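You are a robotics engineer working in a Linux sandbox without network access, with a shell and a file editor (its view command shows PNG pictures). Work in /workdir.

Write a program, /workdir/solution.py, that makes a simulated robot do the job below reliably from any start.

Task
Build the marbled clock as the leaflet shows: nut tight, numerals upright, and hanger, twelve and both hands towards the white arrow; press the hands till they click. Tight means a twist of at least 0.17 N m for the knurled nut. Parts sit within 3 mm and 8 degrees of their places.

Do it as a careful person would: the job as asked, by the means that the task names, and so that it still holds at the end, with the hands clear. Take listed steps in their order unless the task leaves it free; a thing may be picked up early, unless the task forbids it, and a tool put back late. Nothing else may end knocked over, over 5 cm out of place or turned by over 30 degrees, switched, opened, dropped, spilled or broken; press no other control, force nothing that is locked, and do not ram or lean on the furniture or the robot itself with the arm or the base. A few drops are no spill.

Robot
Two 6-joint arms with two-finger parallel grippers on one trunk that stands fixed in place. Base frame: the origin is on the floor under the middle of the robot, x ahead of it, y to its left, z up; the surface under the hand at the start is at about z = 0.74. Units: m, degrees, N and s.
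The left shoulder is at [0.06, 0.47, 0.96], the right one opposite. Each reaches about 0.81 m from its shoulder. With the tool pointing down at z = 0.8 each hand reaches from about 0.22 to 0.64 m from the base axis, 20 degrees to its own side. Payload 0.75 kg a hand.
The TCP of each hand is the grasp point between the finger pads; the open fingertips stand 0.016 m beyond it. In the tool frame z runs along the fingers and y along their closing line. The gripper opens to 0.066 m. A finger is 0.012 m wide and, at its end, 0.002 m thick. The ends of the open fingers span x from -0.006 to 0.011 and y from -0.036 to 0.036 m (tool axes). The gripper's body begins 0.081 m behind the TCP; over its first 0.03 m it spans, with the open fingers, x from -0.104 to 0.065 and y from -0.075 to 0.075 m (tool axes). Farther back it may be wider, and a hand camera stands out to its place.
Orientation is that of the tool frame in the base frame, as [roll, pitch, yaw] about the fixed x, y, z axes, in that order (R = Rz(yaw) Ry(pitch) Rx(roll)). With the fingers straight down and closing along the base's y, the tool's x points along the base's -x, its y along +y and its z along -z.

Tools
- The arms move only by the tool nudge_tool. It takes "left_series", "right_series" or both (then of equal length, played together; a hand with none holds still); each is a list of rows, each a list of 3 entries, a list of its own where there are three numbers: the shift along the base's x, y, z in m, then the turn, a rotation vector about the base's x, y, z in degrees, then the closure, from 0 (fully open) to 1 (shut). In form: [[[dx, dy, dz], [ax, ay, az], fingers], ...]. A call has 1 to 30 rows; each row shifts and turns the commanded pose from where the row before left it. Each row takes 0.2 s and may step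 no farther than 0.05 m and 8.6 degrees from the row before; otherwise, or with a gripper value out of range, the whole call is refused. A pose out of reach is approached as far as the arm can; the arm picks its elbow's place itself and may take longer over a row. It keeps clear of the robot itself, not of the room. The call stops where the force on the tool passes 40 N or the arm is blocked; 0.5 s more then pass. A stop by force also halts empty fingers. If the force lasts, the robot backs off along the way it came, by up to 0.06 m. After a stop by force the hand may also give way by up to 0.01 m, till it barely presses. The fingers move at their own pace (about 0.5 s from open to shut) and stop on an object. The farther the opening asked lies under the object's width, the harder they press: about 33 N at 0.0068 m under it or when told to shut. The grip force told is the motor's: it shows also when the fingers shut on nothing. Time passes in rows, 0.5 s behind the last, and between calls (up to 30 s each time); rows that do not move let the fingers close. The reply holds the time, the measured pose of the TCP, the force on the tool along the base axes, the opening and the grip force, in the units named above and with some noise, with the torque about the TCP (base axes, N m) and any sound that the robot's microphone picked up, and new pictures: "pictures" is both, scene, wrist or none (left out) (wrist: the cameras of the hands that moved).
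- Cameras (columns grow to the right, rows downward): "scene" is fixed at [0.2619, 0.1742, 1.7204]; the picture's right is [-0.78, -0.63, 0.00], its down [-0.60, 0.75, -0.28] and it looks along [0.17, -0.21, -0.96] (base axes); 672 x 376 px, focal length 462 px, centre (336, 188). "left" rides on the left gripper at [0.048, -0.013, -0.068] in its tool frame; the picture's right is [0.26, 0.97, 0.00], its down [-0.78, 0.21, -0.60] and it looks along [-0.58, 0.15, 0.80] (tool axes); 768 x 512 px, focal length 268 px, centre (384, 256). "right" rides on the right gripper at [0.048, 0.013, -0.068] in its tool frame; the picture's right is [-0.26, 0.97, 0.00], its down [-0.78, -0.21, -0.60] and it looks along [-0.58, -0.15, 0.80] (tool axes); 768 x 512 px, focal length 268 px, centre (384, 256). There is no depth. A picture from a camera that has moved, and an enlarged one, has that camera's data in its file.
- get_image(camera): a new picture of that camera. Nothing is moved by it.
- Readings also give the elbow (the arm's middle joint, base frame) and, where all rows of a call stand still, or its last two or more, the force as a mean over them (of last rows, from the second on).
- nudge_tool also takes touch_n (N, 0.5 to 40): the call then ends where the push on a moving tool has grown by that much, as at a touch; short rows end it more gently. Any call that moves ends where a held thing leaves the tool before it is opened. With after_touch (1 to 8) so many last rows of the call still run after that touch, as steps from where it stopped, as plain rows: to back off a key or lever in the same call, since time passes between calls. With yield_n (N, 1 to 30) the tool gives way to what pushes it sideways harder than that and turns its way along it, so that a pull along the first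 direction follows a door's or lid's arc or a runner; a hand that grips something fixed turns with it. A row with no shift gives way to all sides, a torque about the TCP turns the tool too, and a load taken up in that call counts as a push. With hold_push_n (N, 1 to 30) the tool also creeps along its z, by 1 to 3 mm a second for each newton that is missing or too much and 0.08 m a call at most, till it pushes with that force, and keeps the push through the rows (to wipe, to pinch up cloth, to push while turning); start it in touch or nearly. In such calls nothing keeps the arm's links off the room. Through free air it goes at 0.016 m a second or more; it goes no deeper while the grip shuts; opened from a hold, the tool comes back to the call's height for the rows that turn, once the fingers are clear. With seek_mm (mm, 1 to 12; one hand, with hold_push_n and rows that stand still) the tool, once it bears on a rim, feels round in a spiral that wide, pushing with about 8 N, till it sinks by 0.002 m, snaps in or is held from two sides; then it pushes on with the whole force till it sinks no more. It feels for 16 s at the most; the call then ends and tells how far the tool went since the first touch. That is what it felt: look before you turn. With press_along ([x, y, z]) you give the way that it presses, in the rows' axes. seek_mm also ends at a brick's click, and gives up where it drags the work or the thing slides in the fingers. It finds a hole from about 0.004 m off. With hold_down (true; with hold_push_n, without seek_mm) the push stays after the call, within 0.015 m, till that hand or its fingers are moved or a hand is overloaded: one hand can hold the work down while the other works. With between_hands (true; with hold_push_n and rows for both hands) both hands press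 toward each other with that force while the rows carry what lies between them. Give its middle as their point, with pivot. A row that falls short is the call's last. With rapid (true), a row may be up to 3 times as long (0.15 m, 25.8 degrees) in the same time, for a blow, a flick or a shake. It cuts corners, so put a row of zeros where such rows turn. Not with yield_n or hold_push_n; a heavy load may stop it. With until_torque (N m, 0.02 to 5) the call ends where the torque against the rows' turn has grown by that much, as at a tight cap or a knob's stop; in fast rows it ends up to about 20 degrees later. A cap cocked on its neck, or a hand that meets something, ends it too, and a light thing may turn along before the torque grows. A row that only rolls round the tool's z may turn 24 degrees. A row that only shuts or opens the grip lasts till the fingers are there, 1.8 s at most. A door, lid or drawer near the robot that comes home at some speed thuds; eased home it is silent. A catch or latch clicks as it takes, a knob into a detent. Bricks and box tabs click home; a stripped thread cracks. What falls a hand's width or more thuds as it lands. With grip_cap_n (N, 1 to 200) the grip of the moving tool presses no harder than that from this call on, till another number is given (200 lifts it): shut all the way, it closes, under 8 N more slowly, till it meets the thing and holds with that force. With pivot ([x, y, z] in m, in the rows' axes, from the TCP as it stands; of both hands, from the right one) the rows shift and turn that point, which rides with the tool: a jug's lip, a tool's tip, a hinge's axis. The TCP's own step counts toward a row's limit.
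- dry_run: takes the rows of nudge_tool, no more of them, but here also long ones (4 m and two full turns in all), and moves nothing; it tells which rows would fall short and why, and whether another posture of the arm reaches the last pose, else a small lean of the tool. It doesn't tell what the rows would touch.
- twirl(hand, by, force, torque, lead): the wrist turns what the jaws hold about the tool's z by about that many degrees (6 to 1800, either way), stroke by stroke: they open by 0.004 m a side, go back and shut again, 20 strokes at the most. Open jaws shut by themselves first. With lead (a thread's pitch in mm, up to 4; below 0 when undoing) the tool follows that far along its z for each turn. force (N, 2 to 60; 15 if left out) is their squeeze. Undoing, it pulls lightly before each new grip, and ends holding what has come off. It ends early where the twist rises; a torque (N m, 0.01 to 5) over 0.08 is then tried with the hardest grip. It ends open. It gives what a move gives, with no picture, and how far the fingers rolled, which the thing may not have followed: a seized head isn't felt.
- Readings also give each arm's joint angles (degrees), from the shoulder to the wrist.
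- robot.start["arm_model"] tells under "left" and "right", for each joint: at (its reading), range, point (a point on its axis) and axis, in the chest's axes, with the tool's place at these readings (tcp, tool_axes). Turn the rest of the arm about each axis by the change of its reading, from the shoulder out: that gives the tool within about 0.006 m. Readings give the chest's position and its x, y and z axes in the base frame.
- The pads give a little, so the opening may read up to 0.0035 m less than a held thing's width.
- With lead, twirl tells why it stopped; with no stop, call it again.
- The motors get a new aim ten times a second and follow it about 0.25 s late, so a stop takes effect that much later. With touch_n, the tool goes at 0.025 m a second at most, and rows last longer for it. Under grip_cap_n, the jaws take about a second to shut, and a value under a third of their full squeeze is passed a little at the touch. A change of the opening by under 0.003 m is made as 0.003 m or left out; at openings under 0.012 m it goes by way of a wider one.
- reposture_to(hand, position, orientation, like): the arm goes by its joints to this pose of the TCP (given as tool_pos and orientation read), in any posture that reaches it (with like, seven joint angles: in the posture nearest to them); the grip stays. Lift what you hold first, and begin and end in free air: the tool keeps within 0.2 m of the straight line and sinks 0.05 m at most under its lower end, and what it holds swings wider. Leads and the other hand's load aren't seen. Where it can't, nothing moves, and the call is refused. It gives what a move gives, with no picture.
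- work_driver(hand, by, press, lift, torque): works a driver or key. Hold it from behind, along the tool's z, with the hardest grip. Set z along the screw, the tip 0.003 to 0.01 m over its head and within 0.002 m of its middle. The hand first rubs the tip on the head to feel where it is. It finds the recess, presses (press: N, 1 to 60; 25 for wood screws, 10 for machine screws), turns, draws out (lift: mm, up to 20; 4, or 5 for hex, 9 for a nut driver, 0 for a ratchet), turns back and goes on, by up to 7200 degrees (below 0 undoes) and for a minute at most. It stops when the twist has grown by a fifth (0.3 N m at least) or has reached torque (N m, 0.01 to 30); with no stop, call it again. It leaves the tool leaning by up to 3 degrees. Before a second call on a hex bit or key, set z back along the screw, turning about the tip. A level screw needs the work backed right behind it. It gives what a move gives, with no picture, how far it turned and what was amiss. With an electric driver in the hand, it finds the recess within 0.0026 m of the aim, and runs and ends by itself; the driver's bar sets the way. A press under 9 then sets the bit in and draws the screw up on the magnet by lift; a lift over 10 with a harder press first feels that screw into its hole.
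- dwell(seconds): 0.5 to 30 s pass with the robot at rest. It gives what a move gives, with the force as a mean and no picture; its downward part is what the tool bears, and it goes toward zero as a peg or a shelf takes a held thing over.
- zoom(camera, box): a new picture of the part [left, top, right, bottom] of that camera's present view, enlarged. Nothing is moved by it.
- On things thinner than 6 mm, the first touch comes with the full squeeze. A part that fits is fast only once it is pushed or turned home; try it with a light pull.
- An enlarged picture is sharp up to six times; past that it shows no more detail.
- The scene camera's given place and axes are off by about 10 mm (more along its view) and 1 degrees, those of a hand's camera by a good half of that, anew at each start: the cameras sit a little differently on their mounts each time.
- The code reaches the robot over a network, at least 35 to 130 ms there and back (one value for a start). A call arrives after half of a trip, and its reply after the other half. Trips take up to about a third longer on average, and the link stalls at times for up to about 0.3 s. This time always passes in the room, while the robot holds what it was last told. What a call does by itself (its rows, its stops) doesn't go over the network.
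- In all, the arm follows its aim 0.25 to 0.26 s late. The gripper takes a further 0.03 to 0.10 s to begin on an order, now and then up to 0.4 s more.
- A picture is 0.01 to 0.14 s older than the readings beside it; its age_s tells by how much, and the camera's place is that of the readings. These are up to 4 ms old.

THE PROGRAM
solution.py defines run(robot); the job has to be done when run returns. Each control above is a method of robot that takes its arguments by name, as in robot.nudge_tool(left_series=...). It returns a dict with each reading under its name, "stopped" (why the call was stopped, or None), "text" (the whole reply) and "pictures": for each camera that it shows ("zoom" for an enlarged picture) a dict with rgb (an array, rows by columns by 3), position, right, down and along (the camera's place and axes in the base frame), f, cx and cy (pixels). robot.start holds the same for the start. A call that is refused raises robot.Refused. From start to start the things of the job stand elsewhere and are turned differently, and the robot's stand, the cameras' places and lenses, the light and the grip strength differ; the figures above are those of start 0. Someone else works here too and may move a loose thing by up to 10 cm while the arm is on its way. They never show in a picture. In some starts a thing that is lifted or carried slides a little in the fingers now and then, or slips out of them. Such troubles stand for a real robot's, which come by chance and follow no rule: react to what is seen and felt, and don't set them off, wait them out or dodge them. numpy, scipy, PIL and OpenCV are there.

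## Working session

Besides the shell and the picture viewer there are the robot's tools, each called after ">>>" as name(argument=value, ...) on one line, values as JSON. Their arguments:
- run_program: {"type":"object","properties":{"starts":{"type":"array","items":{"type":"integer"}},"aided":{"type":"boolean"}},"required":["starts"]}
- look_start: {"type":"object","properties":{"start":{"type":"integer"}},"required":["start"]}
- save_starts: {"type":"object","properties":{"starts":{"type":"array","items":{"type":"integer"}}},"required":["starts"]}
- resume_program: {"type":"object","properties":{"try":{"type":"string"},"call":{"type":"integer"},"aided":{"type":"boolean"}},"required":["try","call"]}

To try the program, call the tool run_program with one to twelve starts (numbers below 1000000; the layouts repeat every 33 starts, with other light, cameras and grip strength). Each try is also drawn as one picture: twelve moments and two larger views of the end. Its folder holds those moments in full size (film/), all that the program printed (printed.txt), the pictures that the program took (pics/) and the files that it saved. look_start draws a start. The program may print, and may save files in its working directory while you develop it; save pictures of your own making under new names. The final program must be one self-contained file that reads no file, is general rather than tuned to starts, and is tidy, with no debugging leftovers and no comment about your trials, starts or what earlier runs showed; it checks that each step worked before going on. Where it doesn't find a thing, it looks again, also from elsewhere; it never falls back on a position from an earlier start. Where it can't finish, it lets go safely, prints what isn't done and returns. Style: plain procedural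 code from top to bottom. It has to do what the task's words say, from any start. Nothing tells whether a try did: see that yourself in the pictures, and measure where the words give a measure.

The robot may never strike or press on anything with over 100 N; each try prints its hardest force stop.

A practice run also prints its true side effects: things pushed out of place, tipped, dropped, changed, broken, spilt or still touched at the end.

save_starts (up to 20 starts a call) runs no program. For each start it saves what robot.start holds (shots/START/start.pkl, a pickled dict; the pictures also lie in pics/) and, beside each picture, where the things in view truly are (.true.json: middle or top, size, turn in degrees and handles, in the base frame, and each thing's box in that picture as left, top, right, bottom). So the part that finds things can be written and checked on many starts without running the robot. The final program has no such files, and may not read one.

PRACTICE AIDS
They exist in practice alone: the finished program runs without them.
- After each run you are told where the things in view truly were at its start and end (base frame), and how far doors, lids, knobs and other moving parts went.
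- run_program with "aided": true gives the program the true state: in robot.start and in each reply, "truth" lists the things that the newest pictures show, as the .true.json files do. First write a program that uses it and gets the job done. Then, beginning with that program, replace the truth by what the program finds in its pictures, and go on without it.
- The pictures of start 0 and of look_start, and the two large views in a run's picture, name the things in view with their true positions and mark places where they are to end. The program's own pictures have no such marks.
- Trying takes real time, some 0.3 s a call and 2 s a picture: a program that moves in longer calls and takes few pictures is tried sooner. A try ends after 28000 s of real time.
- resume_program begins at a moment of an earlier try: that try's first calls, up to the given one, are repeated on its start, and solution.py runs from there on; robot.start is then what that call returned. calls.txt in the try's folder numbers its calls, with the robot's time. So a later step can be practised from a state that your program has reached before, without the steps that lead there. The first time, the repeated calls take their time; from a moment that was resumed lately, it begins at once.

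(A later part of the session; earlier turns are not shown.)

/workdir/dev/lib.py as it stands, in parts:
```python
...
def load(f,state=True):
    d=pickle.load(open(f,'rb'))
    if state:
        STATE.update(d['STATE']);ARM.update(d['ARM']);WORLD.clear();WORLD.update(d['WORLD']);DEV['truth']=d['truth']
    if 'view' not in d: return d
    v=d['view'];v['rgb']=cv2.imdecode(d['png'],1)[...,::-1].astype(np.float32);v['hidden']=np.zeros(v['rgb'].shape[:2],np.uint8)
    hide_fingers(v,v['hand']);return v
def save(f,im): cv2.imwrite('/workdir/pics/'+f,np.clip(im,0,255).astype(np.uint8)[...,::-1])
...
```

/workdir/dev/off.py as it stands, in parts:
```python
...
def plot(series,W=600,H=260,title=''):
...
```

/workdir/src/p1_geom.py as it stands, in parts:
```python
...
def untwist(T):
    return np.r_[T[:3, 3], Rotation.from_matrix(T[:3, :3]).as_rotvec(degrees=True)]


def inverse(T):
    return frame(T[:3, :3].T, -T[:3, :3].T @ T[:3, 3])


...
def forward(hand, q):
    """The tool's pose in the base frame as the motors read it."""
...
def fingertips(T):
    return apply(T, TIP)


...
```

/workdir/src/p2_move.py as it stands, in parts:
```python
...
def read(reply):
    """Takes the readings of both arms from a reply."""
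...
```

>>> run_program(starts=[0,33,66])

```text
start 0: the program ran to its end; ended at 305 s after 249 calls; force stops 0; side effects: none; picture: runs/011_start0/film.png
truly, at the start (base frame, m): clock hanger middle [0.555, -0.185, 0.761], turned -90.0 degrees; rubber washer middle [0.555, -0.25, 0.761], turned 90.0 degrees; marbled clock face middle [0.45, 0.155, 0.786], turned -65.0 degrees; numeral twelve peg middle [0.531, -0.129, 0.76], turned 15.0 degrees; numeral three peg middle [0.606, -0.08, 0.76], turned -137.0 degrees; numeral six peg middle [0.366, -0.193, 0.76], turned 20.0 degrees; numeral nine peg middle [0.356, -0.129, 0.76], turned 64.0 degrees; knurled nut middle [0.454, -0.15, 0.756], turned -58.0 degrees; hour hand middle [0.307, -0.202, 0.756], turned -98.0 degrees; minute hand middle [0.543, -0.045, 0.757], turned 10.0 degrees; clock movement middle [0.45, -0.05, 0.78], turned -90.0 degrees; green lesson board middle [0.45, -0.05, 0.761], turned -90.0 degrees; thin pin middle [0.336, 0.335, 0.774], turned 90.0 degrees; thick pin middle [0.374, 0.335, 0.774], turned 90.0 degrees; thick pin middle [0.415, 0.336, 0.774], turned 90.0 degrees; folded paint shirt middle [0.43, -0.485, 0.771], turned -89.0 degrees
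truly, at the end (base frame, m): clock hanger middle [0.555, -0.185, 0.761], turned -90.0 degrees; rubber washer middle [0.555, -0.25, 0.761], turned 90.0 degrees; marbled clock face middle [0.45, 0.155, 0.786], turned -65.0 degrees; numeral twelve peg middle [0.531, -0.129, 0.76], turned 15.0 degrees; numeral three peg middle [0.606, -0.08, 0.76], turned -137.0 degrees; numeral six peg middle [0.366, -0.193, 0.76], turned 20.0 degrees; numeral nine peg middle [0.356, -0.129, 0.76], turned 64.0 degrees; knurled nut middle [0.454, -0.15, 0.756], turned -58.0 degrees; hour hand middle [0.307, -0.202, 0.756], turned -98.0 degrees; minute hand middle [0.543, -0.045, 0.757], turned 10.0 degrees; clock movement middle [0.45, -0.05, 0.78], turned -90.0 degrees; green lesson board middle [0.45, -0.05, 0.761], turned -90.0 degrees; thin pin middle [0.416, 0.375, 0.774], turned 90.0 degrees; thin pin middle [0.455, 0.376, 0.774], turned 90.0 degrees; thick pin middle [0.335, 0.374, 0.774], turned 90.0 degrees; guide peg middle [0.374, 0.375, 0.765], turned 90.0 degrees

start 33: the program ran to its end; ended at 161 s after 56 calls; force stops 0; side effects: none; picture: runs/011_start33/film.png
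truly, at the start (base frame, m): clock hanger middle [0.555, -0.185, 0.761], turned -90.0 degrees; rubber washer middle [0.555, -0.25, 0.761], turned 90.0 degrees; marbled clock face middle [0.45, 0.155, 0.786], turned -65.0 degrees; numeral twelve peg middle [0.531, -0.129, 0.76], turned 15.0 degrees; numeral three peg middle [0.606, -0.08, 0.76], turned -137.0 degrees; numeral six peg middle [0.366, -0.193, 0.76], turned 20.0 degrees; numeral nine peg middle [0.356, -0.129, 0.76], turned 64.0 degrees; knurled nut middle [0.454, -0.15, 0.756], turned -58.0 degrees; hour hand middle [0.307, -0.202, 0.756], turned -98.0 degrees; minute hand middle [0.543, -0.045, 0.757], turned 10.0 degrees; thin pin middle [0.336, 0.335, 0.774], turned 90.0 degrees; clock movement middle [0.45, -0.05, 0.78], turned -90.0 degrees; thick pin middle [0.374, 0.335, 0.774], turned 90.0 degrees; green lesson board middle [0.45, -0.05, 0.761], turned -90.0 degrees; thick pin middle [0.335, 0.374, 0.774], turned 90.0 degrees; guide peg middle [0.374, 0.375, 0.765], turned 90.0 degrees
truly, at the end (base frame, m): clock hanger middle [0.555, -0.185, 0.761], turned -90.0 degrees; rubber washer middle [0.555, -0.25, 0.761], turned 90.0 degrees; marbled clock face middle [0.45, 0.155, 0.786], turned -65.0 degrees; numeral six peg middle [0.366, -0.193, 0.76], turned 20.0 degrees; numeral nine peg middle [0.356, -0.129, 0.76], turned 64.0 degrees; knurled nut middle [0.454, -0.15, 0.756], turned -58.0 degrees; hour hand middle [0.307, -0.202, 0.756], turned -98.0 degrees; folded paint shirt middle [0.43, -0.485, 0.771], turned -89.0 degrees; folded paint shirt middle [0.44, -0.481, 0.75], turned -91.0 degrees; clock movement middle [0.45, -0.05, 0.78], turned -90.0 degrees; thin pin middle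 [0.416, 0.375, 0.774], turned 90.0 degrees; green lesson board middle [0.45, -0.05, 0.761], turned -90.0 degrees; thin pin middle [0.455, 0.376, 0.774], turned 90.0 degrees; thick pin middle [0.335, 0.374, 0.774], turned 90.0 degrees; guide peg middle [0.374, 0.375, 0.765], turned 90.0 degrees; thin pin middle [0.336, 0.335, 0.774], turned 90.0 degrees

start 66: the program ran to its end; ended at 115 s after 83 calls; force stops 0; side effects: none; picture: runs/011_start66/film.png
truly, at the start (base frame, m): clock hanger middle [0.555, -0.185, 0.761], turned -90.0 degrees; rubber washer middle [0.555, -0.25, 0.761], turned 90.0 degrees; marbled clock face middle [0.45, 0.155, 0.786], turned -65.0 degrees; numeral twelve peg middle [0.531, -0.129, 0.76], turned 15.0 degrees; numeral three peg middle [0.606, -0.08, 0.76], turned -137.0 degrees; numeral six peg middle [0.366, -0.193, 0.76], turned 20.0 degrees; numeral nine peg middle [0.356, -0.129, 0.76], turned 64.0 degrees; knurled nut middle [0.454, -0.15, 0.756], turned -58.0 degrees; hour hand middle [0.307, -0.202, 0.756], turned -98.0 degrees; minute hand middle [0.543, -0.045, 0.757], turned 10.0 degrees; clock movement middle [0.45, -0.05, 0.78], turned -90.0 degrees; green lesson board middle [0.45, -0.05, 0.761], turned -90.0 degrees; folded paint shirt middle [0.43, -0.485, 0.771], turned -89.0 degrees; folded paint shirt middle [0.44, -0.481, 0.75], turned -91.0 degrees; thin pin middle [0.336, 0.335, 0.774], turned 90.0 degrees; thick pin middle [0.374, 0.335, 0.774], turned 90.0 degrees
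truly, at the end (base frame, m): clock hanger middle [0.555, -0.185, 0.761], turned -90.0 degrees; rubber washer middle [0.555, -0.25, 0.761], turned 90.0 degrees; marbled clock face middle [0.45, 0.155, 0.786], turned -65.0 degrees; numeral twelve peg middle [0.531, -0.129, 0.76], turned 15.0 degrees; numeral three peg middle [0.606, -0.08, 0.76], turned -137.0 degrees; numeral six peg middle [0.366, -0.193, 0.76], turned 20.0 degrees; numeral nine peg middle [0.356, -0.129, 0.76], turned 64.0 degrees; knurled nut middle [0.454, -0.15, 0.756], turned -58.0 degrees; hour hand middle [0.307, -0.202, 0.756], turned -98.0 degrees; minute hand middle [0.543, -0.045, 0.757], turned 10.0 degrees; thin pin middle [0.416, 0.375, 0.774], turned 90.0 degrees; thin pin middle [0.455, 0.376, 0.774], turned 90.0 degrees; thick pin middle [0.335, 0.374, 0.774], turned 90.0 degrees; guide peg middle [0.374, 0.375, 0.765], turned 90.0 degrees; thin pin middle [0.336, 0.335, 0.774], turned 90.0 degrees; thick pin middle [0.374, 0.335, 0.774], turned 90.0 degrees
```

```bash
cd /workdir && cat > /tmp/a.py <<'E'
exec(open('/workdir/dev/off.py').read())
import glob
tr=[t for t in load(sorted(glob.glob('runs/*_start0/end.pkl'))[-1])['trace'] if t[1]=='right'][-240:]
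q=np.array([t[3] for t in tr]);c=np.array([t[4] for t in tr])
ims=[]
for k,j in ((0,3),(1,4),(1,5),(2,0),(3,1),(4,2)):
    s=slice(48*k,48*k+48)
    ims.append(plot([(c[s,j]-c[-1,j],q[s,j]-c[s,j])],400,240,f'joint {j}: q-c vs c'))
for j in range(6): ims.append(plot([(np.arange(240),q[:,j]-c[:,j])],400,240,f'joint {j}: q-c vs call'))
save('pics/a.png',np.vstack([np.hstack(ims[i:i+3]) for i in range(0,12,3)]))
exec(open('/workdir/dev/lib.py').read())
for s,ns in((33,(28,14)),(66,(7,3,1))):
    d=load(sorted(glob.glob(f'runs/*_start{s}/end.pkl'))[-1]);tr=[t for t in d['trace'] if t[1]=='right'][-24*len(ns):]
    for i,n in enumerate(ns):
        for o in (0,1):
            tt=tr[24*i+o:24*i+24:2];Q=np.array([t[3]-t[4] for t in tt]);P=np.array([fingertips(forward('right',t[3]))-fingertips(forward('right',t[4])) for t in tt])
            print(n,o,'q mean',Q.mean(0),'sd',Q.std(0),'tip',P.mean(0),P.std(0))
E
python3 /tmp/a.py
```

```text
28 0 q mean [-0.11  1.05  0.38  0.03 -0.67 -0.41] sd [0.09 0.43 0.31 0.22 0.57 0.42] tip [-0.95 -1.66 -9.85] [0.72 0.58 4.13]
28 1 q mean [-0.08  1.2   0.51  0.13 -0.86 -0.58] sd [0.07 0.44 0.25 0.23 0.55 0.44] tip [ -1.58  -1.56 -11.46] [0.48 0.47 4.15]
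14 0 q mean [ 0.04  1.65  0.9   0.21 -1.7  -0.91] sd [0.03 0.09 0.14 0.08 0.11 0.08] tip [ -1.61  -1.29 -16.87] [0.55 0.21 0.59]
14 1 q mean [ 0.02  1.68  0.9   0.37 -1.75 -1.03] sd [0.01 0.1  0.11 0.05 0.12 0.1 ] tip [ -1.72  -1.17 -16.81] [0.43 0.14 0.9 ]
7 0 q mean [-0.01  0.5  -0.33  0.34  0.44 -0.37] sd [0.01 0.12 0.2  0.12 0.12 0.22] tip [-0.36 -1.01 -2.85] [0.52 0.62 1.05]
7 1 q mean [ 0.01  0.38 -0.21  0.32  0.37 -0.38] sd [0.02 0.1  0.16 0.14 0.08 0.24] tip [-0.31 -1.26 -2.41] [0.55 0.66 1.16]
3 0 q mean [-0.03  0.23 -0.59  0.46  0.79 -0.73] sd [0.02 0.14 0.21 0.02 0.12 0.09] tip [-0.47 -0.63  0.46] [0.2  0.63 0.73]
3 1 q mean [-0.05  0.22 -0.63  0.45  0.77 -0.8 ] sd [0.01 0.06 0.2  0.05 0.21 0.1 ] tip [-0.42 -0.23  0.74] [0.17 0.4  0.77]
1 0 q mean [-0.04  0.28 -1.04  0.48  1.01 -0.86] sd [0.02 0.11 0.21 0.04 0.15 0.11] tip [-0.87  0.87  2.26] [0.31 0.78 0.69]
1 1 q mean [-0.05  0.18 -0.97  0.5   1.   -0.89] sd [0.01 0.09 0.13 0.04 0.13 0.1 ] tip [-0.75  0.72  2.62] [0.21 0.61 0.67]
```

View /workdir/pics/a.png

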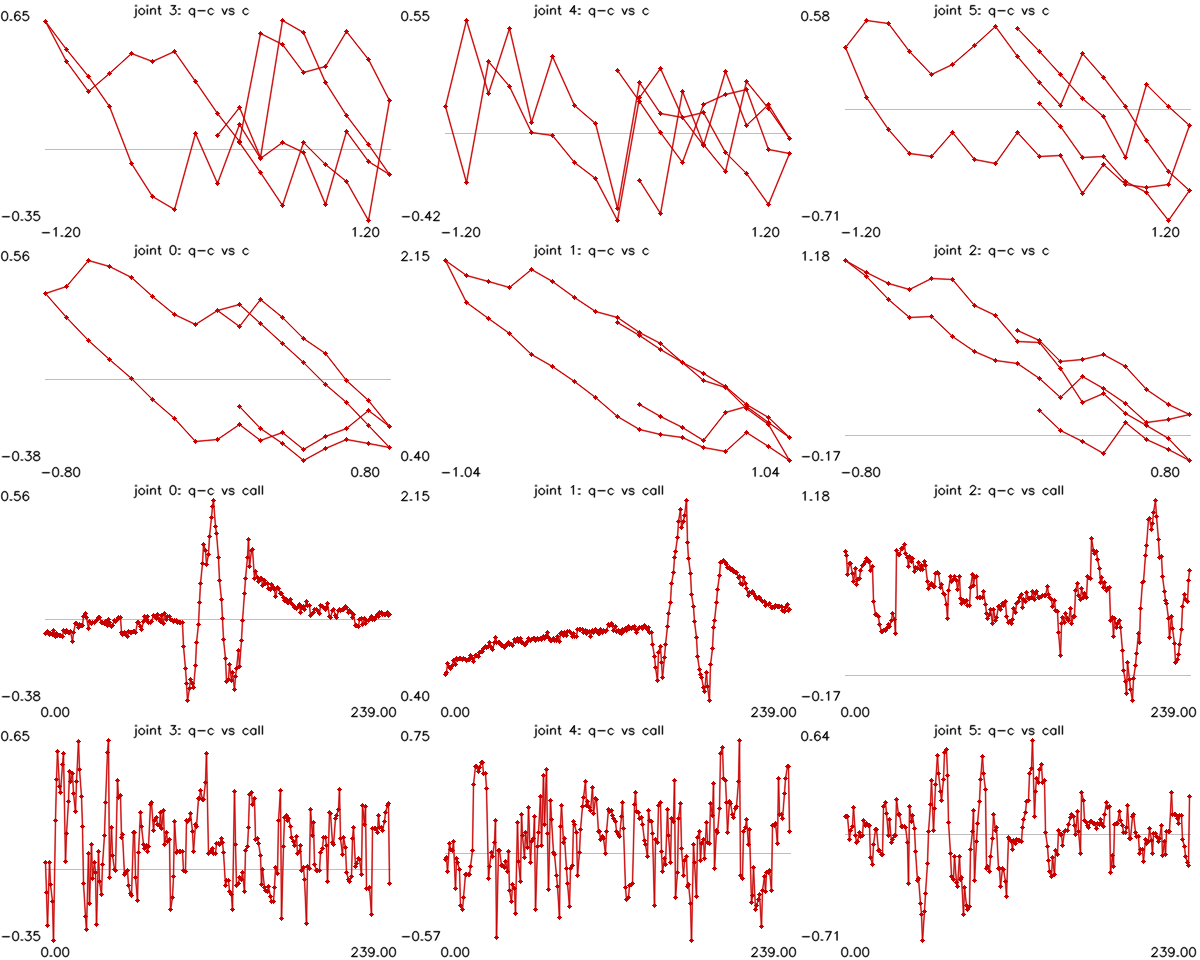

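```bash
cd /workdir && tail -2 runs/011_start33/calls.txt | cut -c1-700; ls -la runs/011_start33 runs/011_start33/.link 2>/dev/null| head -20; cat > /tmp/a.py <<'E'
exec(open('/workdir/dev/lib.py').read())
f=lambda v,w='{:5.2f}':np.array2string(np.array(v),formatter={'float':w.format})
d=load('runs/011_start0/end.pkl');tr=[t for t in d['trace'] if t[1]=='right'][-240:]
c0=tr[-1][4];print(c0)
for i in list(range(48,84))+list(range(96,122)):
    t=tr[i];A=forward('right',t[3]);B=forward('right',t[4])
    print(i,f(t[4]-c0),f(t[3]-t[4]),'pos',f(A[:3,3]-B[:3,3],'{:5.1f}'),'rot',f(untwist(A@inverse(B))[3:]),'F',f(t[6],'{:5.1f}'))
E
python3 /tmp/a.py
```

```text
55 157.9 s nudge_tool
56 161.3 s nudge_tool
runs/011_start33:
total 1304
drwxr-xr-x  4 agent agent    4096 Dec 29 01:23 .
drwxr-xr-x 18 agent agent    4096 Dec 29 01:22 ..
-rw-r--r--  1 agent agent    1190 Jan  1  1970 calls.txt
-rw-r--r--  1 agent agent   31973 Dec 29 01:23 end.pkl
drwxr-xr-x  2 agent agent    4096 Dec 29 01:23 film
-rw-r--r--  1 agent agent 1241800 Jan  1  1970 film.png
drwxr-xr-x  2 agent agent    4096 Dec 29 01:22 pics
-rw-r--r--  1 agent agent       0 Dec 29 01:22 printed.txt
-rw-r--r--  1 agent agent   33984 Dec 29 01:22 solution.py
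[  55.74   32.72   81.56  -27.03   44.67 -124.64]
48 [ 0.00  0.00  0.00  0.00  0.15  0.15] [-0.00  0.93  0.70  0.00 -0.23  0.04] pos [ -2.6  -3.4 -13.1] rot [-1.13  0.84  0.06] F [  1.3   1.9  -0.1]
49 [ 0.00  0.00  0.00  0.00  0.30  0.30] [-0.01  0.91  0.72 -0.00 -0.39 -0.11] pos [ -2.5  -3.0 -12.9] rot [-1.08  0.77  0.25] F [  2.0   2.7   0.3]
50 [ 0.00  0.00  0.00  0.00  0.45  0.45] [ 0.00  0.94  0.72  0.45  0.20 -0.31] pos [ -4.0  -4.5 -14.2] rot [-1.47  1.30 -0.00] F [ -4.2  -5.9  -1.2]
51 [ 0.00  0.00  0.00  0.00  0.60  0.60] [ 0.01  0.91  0.76  0.37 -0.05 -0.30] pos [ -3.8  -3.9 -13.8] rot [-1.30  1.16  0.14] F [ -1.6  -1.2   0.1]
52 [ 0.00  0.00  0.00  0.00  0.75  0.75] [ 0.01  0.94  0.72  0.38 -0.18 -0.47] pos [ -3.6  -3.3 -13.7] rot [-1.24  1.09  0.33] F [  1.3   4.0  -0.9]
53 [ 0.00  0.00  0.00  0.00  0.90  0.90] [-0.06  0.90  0.74  0.16  0.26 -0.54] pos [ -3.1  -5.4 -13.6] rot [-1.74  1.07  0.23] F [ -2.4  -4.3  -0.7]
54 [ 0.00  0.00  0.00  0.00  1.05  1.05] [-0.07  0.91  0.72  0.18  0.12 -0.71] pos [ -2.8  -4.9 -13.4] rot [-1.69  1.01  0.43] F [ -0.8  -1.3  -1.2]
55 [ 0.00  0.00  0.00  0.00  1.20  1.20] [-0.06  0.89  0.77 -0.03 -0.02 -0.52] pos [ -2.5  -4.7 -13.2] rot [-1.60  0.84  0.42] F [ -4.3  -6.8  -0.2]
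56 [ 0.00  0.00  0.00  0.00  1.05  1.05] [-0.07  0.89  0.74 -0.01  0.14 -0.40] pos [ -2.5  -5.2 -13.2] rot [-1.66  0.91  0.23] F [ -4.0  -6.3  -0.1]
57 [ 0.00  0.00  0.00  0.00  0.90  0.90] [-0.08  0.91  0.63 -0.00  0.04 -0.20] pos [ -2.1  -4.5 -12.7] rot [-1.41  0.86  0.08] F [  0.2   0.0   0.5]
58 [ 0.00  0.00  0.00  0.00  0.75  0.75] [-0.05  0.94  0.59 -0.08  0.30  0.02] pos [ -2.2  -5.1 -12.9] rot [-1.55  0.91 -0.16] F [ -4.0  -5.7  -0.7]
59 [ 0.00  0.00  0.00  0.00  0.60  0.60] [-0.06  0.92  0.61 -0.12 -0.06  0.20] pos [ -1.8  -4.1 -12.5] rot [-1.18  0.78 -0.16] F [  1.3   3.2   0.5]
60 [ 0.00  0.00  0.00  0.00  0.45  0.45] [-0.06  0.93  0.62 -0.13  0.08  0.36] pos [ -1.9  -4.5 -12.8] rot [-1.24  0.85 -0.36] F [ -1.1  -2.5   0.9]
61 [ 0.00  0.00  0.00  0.00  0.30  0.30] [-0.06  0.93  0.60  0.19  0.10  0.03] pos [ -2.6  -4.2 -13.0] rot [-1.24  1.04 -0.20] F [ -1.0   0.4   0.0]
62 [ 0.00  0.00  0.00  0.00  0.15  0.15] [-0.06  0.93  0.60  0.19  0.25  0.18] pos [ -2.7  -4.7 -13.2] rot [-1.30  1.11 -0.39] F [ -1.5  -1.9  -0.1]
63 [ 0.00  0.00  0.00  0.00  0.00  0.00] [-0.06  0.93  0.68 -0.04 -0.37  0.34] pos [ -1.9  -3.3 -12.8] rot [-0.88  0.80 -0.19] F [  2.8   4.2   0.6]
64 [ 0.00  0.00  0.00  0.00 -0.15 -0.15] [-0.01  0.94  0.70 -0.15  0.05  0.53] pos [ -2.5  -4.5 -13.3] rot [-1.21  0.89 -0.43] F [ -0.4  -2.3  -0.2]
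65 [ 0.00  0.00  0.00  0.00 -0.30 -0.30] [-0.01  0.93  0.69  0.09  0.14  0.42] pos [ -3.0  -4.6 -13.5] rot [-1.21  1.08 -0.47] F [ -1.0  -2.1  -0.8]
66 [ 0.00  0.00  0.00  0.00 -0.45 -0.45] [-0.03  0.94  0.59  0.29  0.38  0.29] pos [ -3.2  -4.8 -13.5] rot [-1.30  1.25 -0.56] F [ -4.2  -6.3  -1.1]
67 [ 0.00  0.00  0.00  0.00 -0.60 -0.60] [-0.04  0.93  0.62  0.22  0.05  0.23] pos [ -2.7  -4.0 -13.1] rot [-1.10  1.08 -0.35] F [ -1.0  -1.1  -0.3]
68 [ 0.00  0.00  0.00  0.00 -0.75 -0.75] [-0.01  0.95  0.55  0.13  0.51  0.37] pos [ -3.0  -5.1 -13.4] rot [-1.44  1.17 -0.59] F [ -4.6  -7.6  -1.2]
69 [ 0.00  0.00  0.00  0.00 -0.90 -0.90] [ 0.02  0.93  0.55  0.11  0.20  0.55] pos [ -2.9  -3.9 -12.9] rot [-1.07  1.06 -0.59] F [  2.1   3.2   0.4]
70 [ 0.00  0.00  0.00  0.00 -1.05 -1.05] [ 0.00  0.97  0.48  0.12  0.55  0.58] pos [ -2.9  -4.9 -13.1] rot [-1.32  1.18 -0.78] F [ -4.0  -5.6  -0.6]
71 [ 0.00  0.00  0.00  0.00 -1.20 -1.20] [ 0.01  0.99  0.38  0.09  0.13  0.40] pos [ -2.3  -3.1 -12.4] rot [-1.01  0.95 -0.42] F [  1.7   2.4  -0.1]
72 [ 0.00  0.00  0.00  0.00 -1.05 -1.05] [-0.01  0.95  0.57  0.12 -0.24  0.08] pos [ -2.4  -2.8 -12.7] rot [-0.96  0.87 -0.03] F [  4.7   5.3  -0.2]
73 [ 0.00  0.00  0.00  0.00 -0.90 -0.90] [-0.01  0.92  0.66  0.33  0.35 -0.13] pos [ -3.6  -4.9 -13.8] rot [-1.50  1.24 -0.19] F [ -3.4  -4.9  -1.5]
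74 [ 0.00  0.00  0.00  0.00 -0.75 -0.75] [-0.01  0.92  0.63  0.34  0.23 -0.29] pos [ -3.4  -4.3 -13.5] rot [-1.44  1.17  0.01] F [ -0.7  -0.3  -1.0]
75 [ 0.00  0.00  0.00  0.00 -0.60 -0.60] [ 0.02  0.94  0.65  0.20  0.01 -0.30] pos [ -3.2  -3.6 -13.3] rot [-1.36  1.00  0.20] F [ -2.6  -3.7  -0.6]
76 [ 0.00  0.00  0.00  0.00 -0.45 -0.45] [ 0.01  0.92  0.66  0.25 -0.01 -0.15] pos [ -3.3  -3.6 -13.3] rot [-1.25  1.05  0.04] F [ -3.5  -5.7  -1.2]
77 [ 0.00  0.00  0.00  0.00 -0.30 -0.30] [ 0.00  0.92  0.64  0.26 -0.14 -0.32] pos [ -3.1  -3.2 -13.0] rot [-1.19  0.98  0.23] F [ -1.3  -1.4  -0.5]
78 [ 0.00  0.00  0.00  0.00 -0.15 -0.15] [ 0.03  0.95  0.58  0.23 -0.22 -0.35] pos [ -3.0  -2.6 -12.9] rot [-1.13  0.91  0.32] F [  1.9   2.2   0.1]
79 [ 0.00  0.00  0.00  0.00  0.00  0.00] [ 0.00  0.92  0.66  0.22 -0.42 -0.15] pos [ -2.8  -2.4 -12.8] rot [-0.91  0.89  0.21] F [  1.8   0.8   0.7]
80 [ 0.00  0.00  0.00  0.00  0.15  0.15] [-0.01  0.98  0.52  0.29  0.18 -0.30] pos [ -3.0  -3.8 -13.2] rot [-1.38  1.08  0.06] F [ -4.3  -6.7   0.1]
81 [ 0.00  0.00  0.00  0.00  0.30  0.30] [ 0.02  0.99  0.48  0.21  0.32 -0.29] pos [ -3.1  -4.0 -13.1] rot [-1.52  1.06  0.05] F [ -4.2  -7.7   1.1]
82 [ 0.00  0.00  0.00  0.00  0.45  0.45] [-0.02  0.97  0.50  0.30  0.08 -0.54] pos [ -2.8  -3.4 -12.9] rot [-1.38  1.01  0.30] F [ -3.6  -6.5   0.1]
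83 [ 0.00  0.00  0.00  0.00  0.60  0.60] [ 0.03  0.99  0.49  0.13  0.10 -0.35] pos [ -2.8  -3.4 -12.8] rot [-1.41  0.92  0.24] F [ -1.0  -2.4  -0.5]
96 [ 0.10  0.00  0.00  0.00  0.00  0.00] [-0.12  0.99  0.57 -0.00  0.37  0.41] pos [ -1.9  -5.6 -13.5] rot [-1.41  1.06 -0.63] F [ -1.4  -3.9   0.2]
97 [ 0.20  0.00  0.00  0.00  0.00  0.00] [-0.23  1.01  0.48 -0.01  0.48  0.30] pos [ -0.9  -6.3 -13.2] rot [-1.49  1.03 -0.68] F [ -4.7  -8.9   0.7]
98 [ 0.30  0.00  0.00  0.00  0.00  0.00] [-0.30  0.98  0.42  0.25  0.32 -0.23] pos [ -0.6  -5.7 -12.7] rot [-1.42  1.05 -0.33] F [ -0.4  -1.0   0.5]
99 [ 0.40  0.00  0.00  0.00  0.00  0.00] [-0.38  1.00  0.38  0.25  0.34 -0.21] pos [  0.1  -6.2 -12.7] rot [-1.42  1.05 -0.43] F [  0.8  -0.4   0.6]
100 [ 0.50  0.00  0.00  0.00  0.00  0.00] [-0.32  1.00  0.41  0.25  0.30 -0.25] pos [ -0.4  -5.8 -12.8] rot [-1.42  1.04 -0.33] F [  0.2  -1.2   0.6]
101 [ 0.60  0.00  0.00  0.00  0.00  0.00] [-0.28  0.96  0.45  0.28  0.29 -0.15] pos [ -0.8  -5.5 -12.6] rot [-1.34  1.07 -0.38] F [  0.4  -0.2   0.9]
102 [ 0.70  0.00  0.00  0.00  0.00  0.00] [-0.30  1.01  0.35  0.19  0.44 -0.03] pos [ -0.3  -5.9 -12.6] rot [-1.42  1.04 -0.53] F [  1.4   2.8  -0.1]
103 [ 0.80  0.00  0.00  0.00  0.00  0.00] [-0.32  0.99  0.44  0.09  0.27  0.13] pos [ -0.1  -5.9 -12.7] rot [-1.31  0.97 -0.58] F [  3.8   5.0   0.6]
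104 [ 0.70  0.00  0.00  0.00  0.00  0.00] [-0.21  1.02  0.37  0.23  0.36  0.03] pos [ -1.0  -5.2 -12.8] rot [-1.34  1.07 -0.48] F [ -0.1  -0.1   0.2]
105 [ 0.60  0.00  0.00  0.00  0.00  0.00] [-0.10  1.01  0.39  0.22  0.36  0.05] pos [ -1.9  -4.5 -12.8] rot [-1.34  1.07 -0.38] F [  0.1   2.0   0.5]
106 [ 0.50  0.00  0.00  0.00  0.00  0.00] [-0.02  0.98  0.47  0.36  0.15 -0.23] pos [ -2.9  -3.5 -12.9] rot [-1.25  1.09 -0.03] F [ -1.4  -0.9  -0.3]
107 [ 0.40  0.00  0.00  0.00  0.00  0.00] [ 0.08  0.98  0.47  0.36  0.15 -0.23] pos [ -3.6  -2.9 -12.9] rot [-1.25  1.09  0.07] F [ -0.3  -1.2   0.3]
108 [ 0.30  0.00  0.00  0.00  0.00  0.00] [ 0.17  1.02  0.44  0.40  0.09 -0.35] pos [ -4.3  -2.0 -13.1] rot [-1.25  1.09  0.27] F [ -1.7  -0.7   1.5]
109 [ 0.20  0.00  0.00  0.00  0.00  0.00] [ 0.26  0.99  0.49  0.35  0.11 -0.23] pos [ -5.0  -1.7 -13.1] rot [-1.25  1.10  0.27] F [ -0.7   0.2  -0.5]
110 [ 0.10  0.00  0.00  0.00  0.00  0.00] [ 0.35  1.01  0.47  0.35  0.10 -0.23] pos [ -5.7  -1.0 -13.2] rot [-1.25  1.10  0.37] F [  0.1  -0.2   1.2]
111 [ 0.00  0.00  0.00  0.00  0.00  0.00] [ 0.33  1.00  0.50  0.44 -0.00 -0.32] pos [ -5.6  -0.9 -13.2] rot [-1.17  1.12  0.42] F [ -4.0  -5.1   0.0]
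112 [-0.10  0.00  0.00  0.00  0.00  0.00] [ 0.26  1.01  0.40  0.58  0.15 -0.42] pos [ -5.3  -1.2 -13.0] rot [-1.19  1.22  0.32] F [ -1.9  -1.8   0.4]
113 [-0.20  0.00  0.00  0.00  0.00  0.00] [ 0.31  1.06  0.36  0.08  0.29 -0.02] pos [ -4.6  -1.7 -12.9] rot [-1.38  0.96  0.17] F [ -1.7  -1.8  -0.5]
114 [-0.30  0.00  0.00  0.00  0.00  0.00] [ 0.39  1.06  0.37  0.09  0.28 -0.03] pos [ -5.3  -1.1 -12.9] rot [-1.38  0.96  0.27] F [ -1.2  -2.0  -0.5]
115 [-0.40  0.00  0.00  0.00  0.00  0.00] [ 0.48  1.07  0.35  0.10  0.28 -0.05] pos [ -5.9  -0.5 -12.9] rot [-1.38  0.96  0.37] F [ -1.7  -0.9   0.1]
116 [-0.50  0.00  0.00  0.00  0.00  0.00] [ 0.53  1.05  0.37  0.11  0.25 -0.10] pos [ -6.4  -0.1 -12.9] rot [-1.38  0.96  0.47] F [ -0.6   2.1   0.9]
117 [-0.60  0.00  0.00  0.00  0.00  0.00] [ 0.56  1.01  0.45  0.08  0.23 -0.04] pos [ -6.7  -0.2 -12.9] rot [-1.38  0.97  0.47] F [  0.4   2.9   0.4]
118 [-0.70  0.00  0.00  0.00  0.00  0.00] [ 0.44  1.05  0.43  0.08  0.21 -0.06] pos [ -5.8  -0.8 -13.1] rot [-1.37  0.97  0.37] F [  0.5   2.5   0.8]
119 [-0.80  0.00  0.00  0.00  0.00  0.00] [ 0.41  1.00  0.49  0.13  0.15 -0.03] pos [ -5.7  -1.0 -13.0] rot [-1.29  1.00  0.32] F [  0.2   1.7   0.4]
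120 [-0.70  0.00  0.00  0.00  0.00  0.00] [ 0.29  1.00  0.50  0.13  0.12 -0.04] pos [ -4.9  -1.7 -13.1] rot [-1.29  1.00  0.22] F [  2.3   4.6  -0.2]
121 [-0.60  0.00  0.00  0.00  0.00  0.00] [ 0.18  0.99  0.53  0.13  0.11 -0.04] pos [ -4.1  -2.5 -13.1] rot [-1.29  1.00  0.12] F [ -1.4  -2.7  -0.3]
```

```bash
cd /workdir && cat > /tmp/a.py <<'E'
exec(open('/workdir/dev/lib.py').read())
f=lambda v,w='{:6.2f}':np.array2string(np.array(v),formatter={'float':w.format})
def jac(h,q):
    T=forward(h,q);return np.array([np.r_[(forward(h,q+e*.01)[:3,3]-T[:3,3])/1000,np.radians(untwist(forward(h,q+e*.01)@inverse(T))[3:])]/np.radians(.01) for e in np.eye(6)]).T
for s in (0,10):
  d=load(f'runs/010_start{s}/end.pkl');tr=[t for t in d['trace'] if t[1]=='right']
  for t in tr[(-13 if s==0 else -19):]:
    print(f(t[3],'{:6.1f}'),'c-q',f(t[4]-t[3]),'tau',f(jac('right',t[3]).T@np.r_[t[6],t[7]]),t[6],t[7])
d=load('runs/011_start0/end.pkl');tr=[t for t in d['trace'] if t[1]=='right'][-240:]
for k,j in ((2,0),(3,1),(4,2)):
    tt=tr[48*k:48*k+48];x=np.array([t[4][j]-t[3][j] for t in tt]);y=np.array([(jac('right',t[3]).T@np.r_[t[6],t[7]])[j] for t in tt]);c=np.polyfit(x,y,1);print(j,c,np.std(y-np.polyval(c,x)),np.std(y))
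E
python3 /tmp/a.py
```

```text
[  64.5   37.1   95.7  -41.3   29.6 -101.7] c-q [  0.15   0.19  -1.00   0.70   0.16  -0.83] tau [ -0.18  -2.43  -1.69  -0.27  -0.18   0.01] [0.9 1.  4.4] [-0.1, 0.03, -0.06]
[  64.3   39.5   95.1  -41.2   29.0 -101.6] c-q [ -0.38  -0.03  -1.44   0.51   0.08  -0.75] tau [ -0.18   0.03   2.70   0.34   1.45   0.03] [-5.  -8.1  3.5] [-0.09, -0.05, -0.09]
[  64.4   39.9   94.7  -42.2   28.9 -100.7] c-q [  0.18  -0.17  -1.09   0.66  -0.28  -0.92] tau [ -0.77  -1.92   1.75   0.07   1.44  -0.03] [-4.1 -9.2  7.3] [0.01, -0.02, 0.03]
[  64.4   40.1   94.4  -42.2   28.8 -100.8] c-q [  0.17  -0.08  -0.84   0.40  -0.37  -0.50] tau [ -1.01  -1.64   1.87   0.05   1.59  -0.04] [-3.6 -9.1  6.9] [-0.13, 0.0, -0.02]
[  64.5   40.2   94.3  -42.6   28.8 -100.2] c-q [  0.08   0.10  -0.78   0.53  -0.49  -0.69] tau [ -0.75  -2.40   0.32  -0.11   1.00  -0.01] [-1.9 -5.3  6.9] [-0.19, -0.02, -0.09]
[  64.5   40.2   94.3  -43.0   28.6 -100.1] c-q [  0.08   0.31  -0.78   0.63  -0.51  -0.52] tau [ -0.98  -3.56   0.61  -0.13   1.50  -0.03] [-3.3 -8.2 10.4] [-0.27, -0.01, -0.11]
[  64.5   40.4   94.2  -43.6   28.5  -99.3] c-q [  0.02   0.59  -0.70   0.81  -0.64  -0.77] tau [ -0.48  -5.74  -0.90  -0.31   1.18  -0.03] [-3.6 -6.8 14.1] [-0.31, -0.06, -0.15]
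[  64.6   40.4   94.2  -44.5   28.2  -98.5] c-q [ -0.01   1.18  -0.83   1.00  -0.71  -0.79] tau [ -0.55  -6.61  -0.27  -0.31   1.70  -0.08] [ -5.6 -10.3  17.2] [-0.34, -0.09, -0.11]
[  64.6   40.8   93.8  -45.2   28.0  -97.9] c-q [ -0.03   1.53  -0.52   0.91  -0.93  -0.47] tau [ -0.43  -8.49  -0.71  -0.40   2.00  -0.10] [ -7.  -11.8  21.6] [-0.51, -0.12, -0.19]
[  64.6   41.0   93.4  -45.9   27.8  -97.3] c-q [ -0.03   1.97  -0.29   0.80  -1.09  -0.21] tau [ -0.50 -10.19  -1.21  -0.53   2.20  -0.12] [ -7.8 -13.2  25.3] [-0.57, -0.17, -0.22]
[  64.7   41.6   92.9  -47.8   27.2  -95.2] c-q [ -0.10   2.85  -0.10   1.18  -1.24  -0.52] tau [ -1.28 -13.27  -1.62  -0.72   2.84  -0.14] [ -9.1 -18.   32.5] [-0.55, -0.17, -0.2]
[  64.8   41.7   92.8  -48.8   26.9  -94.4] c-q [ -0.24   4.16  -0.31   0.61  -1.68   0.46] tau [  0.43  -0.96  -1.08  -0.16  -0.39  -0.03] [0.4 2.  1. ] [0.01, -0.05, 0.03]
[  63.9   34.3   95.3  -36.6   32.3 -106.7] c-q [  0.01  -0.76  -1.25   0.30   0.07  -0.96] tau [  1.01   1.55  -1.88  -0.03  -1.62   0.04] [ 3.7  9.2 -6. ] [0.11, -0.03, 0.0]
[  72.1   32.9   99.4  -41.3   37.3  -93.6] c-q [  0.45   1.82   0.12  -2.91  -1.90   3.32] tau [ -0.09  -2.00  -1.72  -0.34  -0.23   0.00] [1.1 2.  3.6] [-0.12, 0.03, -0.06]
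[  72.2   33.0   99.5  -41.7   37.1  -93.3] c-q [  0.45   5.80   0.13  -6.99  -4.30   8.01] tau [ -0.04  -2.10  -1.58  -0.32  -0.15  -0.01] [0.7 1.4 4. ] [-0.11, 0.02, -0.05]
[  72.1   33.0   99.5  -41.5   37.1  -93.4] c-q [  0.50  10.32  -0.39 -11.78  -7.04  13.52] tau [  0.00  -2.68  -2.47  -0.53  -0.49  -0.05] [1.6 3.1 4.5] [-0.08, 0.0, 0.01]
[  72.2   33.1   99.6  -41.7   37.0  -93.3] c-q [  0.47  10.54  -0.50 -11.93  -7.16  13.74] tau [ -0.74  -1.36  -0.44  -0.32   0.36  -0.10] [ 1.1 -1.4  3.3] [-0.1, 0.02, 0.06]
[  72.2   33.1   99.6  -41.7   37.0  -93.3] c-q [  0.47  10.80  -0.53 -12.20  -7.32  14.07] tau [ -0.37  -1.99  -0.99  -0.32   0.14  -0.05] [ 0.6 -0.6  4.3] [-0.05, 0.02, 0.03]
[  72.2   33.1   99.7  -41.7   37.0  -93.3] c-q [  0.46  11.08  -0.59 -12.46  -7.47  14.37] tau [ -0.19  -1.86  -0.99  -0.29   0.04  -0.05] [ 0.4 -0.3  3.9] [-0.02, 0.02, 0.05]
[  72.2   33.1   99.6  -41.5   37.0  -93.4] c-q [  0.48  11.47  -0.60 -13.07  -7.73  15.05] tau [ -0.30  -1.66  -0.68  -0.23   0.24  -0.06] [ 0.3 -0.8  3.9] [-0.13, 0.07, 0.01]
[  72.2   33.2   99.6  -41.5   37.1  -93.4] c-q [  0.45  12.14  -0.65 -13.80  -8.25  15.88] tau [ -0.35  -1.78  -0.88  -0.19   0.13  -0.03] [ 0.6 -0.4  4. ] [-0.1, 0.18, 0.01]
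[  72.2   33.2   99.6  -41.6   37.0  -93.5] c-q [  0.48  12.81  -0.75 -14.52  -8.56  16.84] tau [ -0.90  -1.44  -0.59  -0.21   0.30  -0.05] [ 1.6 -1.   3.5] [-0.13, 0.26, 0.03]
[  72.2   33.2   99.6  -41.6   37.0  -93.5] c-q [  0.47  13.53  -0.88 -15.26  -8.94  17.69] tau [ -0.72  -1.75  -0.91  -0.20   0.19  -0.02] [ 1.4 -0.4  4. ] [-0.14, 0.27, -0.01]
[  72.2   33.2   99.6  -41.6   37.0  -93.5] c-q [  0.47  14.95  -1.16 -16.76  -9.66  19.44] tau [ -0.52  -1.60  -0.53  -0.09   0.27  -0.03] [ 0.6 -1.2  4. ] [-0.12, 0.31, 0.02]
[  72.2   33.2   99.6  -41.6   37.0  -93.5] c-q [  0.47  16.42  -1.51 -18.30 -10.34  21.21] tau [ -0.58  -1.85  -0.73  -0.09   0.22  -0.03] [ 0.9 -1.   4.5] [-0.13, 0.42, 0.04]
[  72.2   33.2   99.6  -41.6   37.0  -93.4] c-q [  0.47  17.89  -1.93 -19.84 -10.96  22.98] tau [ -0.67  -1.87  -1.03  -0.14   0.07  -0.02] [ 1.5 -0.2  4.2] [-0.1, 0.43, 0.04]
[  72.2   31.2   99.0  -39.6   40.0  -95.9] c-q [  0.48  15.30  -0.09 -18.42 -12.28  21.59] tau [ -0.53   2.75   1.70   0.36   0.14   0.09] [ 0.7 -0.8 -5.7] [0.12, 0.02, -0.04]
[  72.2   29.3   97.7  -37.5   42.6  -98.8] c-q [  0.39  14.40   1.66 -17.52 -13.36  20.98] tau [ -0.22   2.50   1.59   0.37   0.10   0.09] [ 0.1 -0.6 -5.2] [0.12, -0.03, -0.04]
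[  72.2   28.3   97.3  -36.5   43.6 -100.3] c-q [  0.40  13.98   2.29 -17.01 -13.59  20.73] tau [ -0.18   3.19   2.21   0.43   0.23   0.05] [-0.2 -1.2 -6.5] [0.12, -0.09, 0.0]
[  72.3   27.8   96.6  -36.5   44.7 -100.5] c-q [  0.38  13.76   2.99 -16.36 -14.23  20.10] tau [  0.19   2.20   0.60   0.29  -0.34   0.11] [ 0.6  2.6 -5. ] [-0.02, -0.03, -0.14]
[  72.3   27.5   96.3  -36.0   45.1 -101.3] c-q [  0.38  13.40   3.31 -16.19 -14.21  20.08] tau [  0.12   3.37   2.35   0.57   0.21   0.05] [-0.8 -1.  -6.8] [0.1, -0.05, -0.01]
[  72.3   25.4   93.3  -34.3   49.1 -104.2] c-q [  0.38  11.63   5.83 -13.93 -15.39  18.22] tau [ -0.17   3.04   2.07   0.46   0.19   0.05] [ 0.  -0.7 -6.2] [0.1, -0.04, -0.01]
0 [-0.86  0.01] 0.3909406916737067 0.4600565509909893
1 [-1.61 -1.58] 0.5628346520416962 0.9796278730923139
2 [-1.48 -0.9 ] 1.5249301721094255 1.6206395777244715
```

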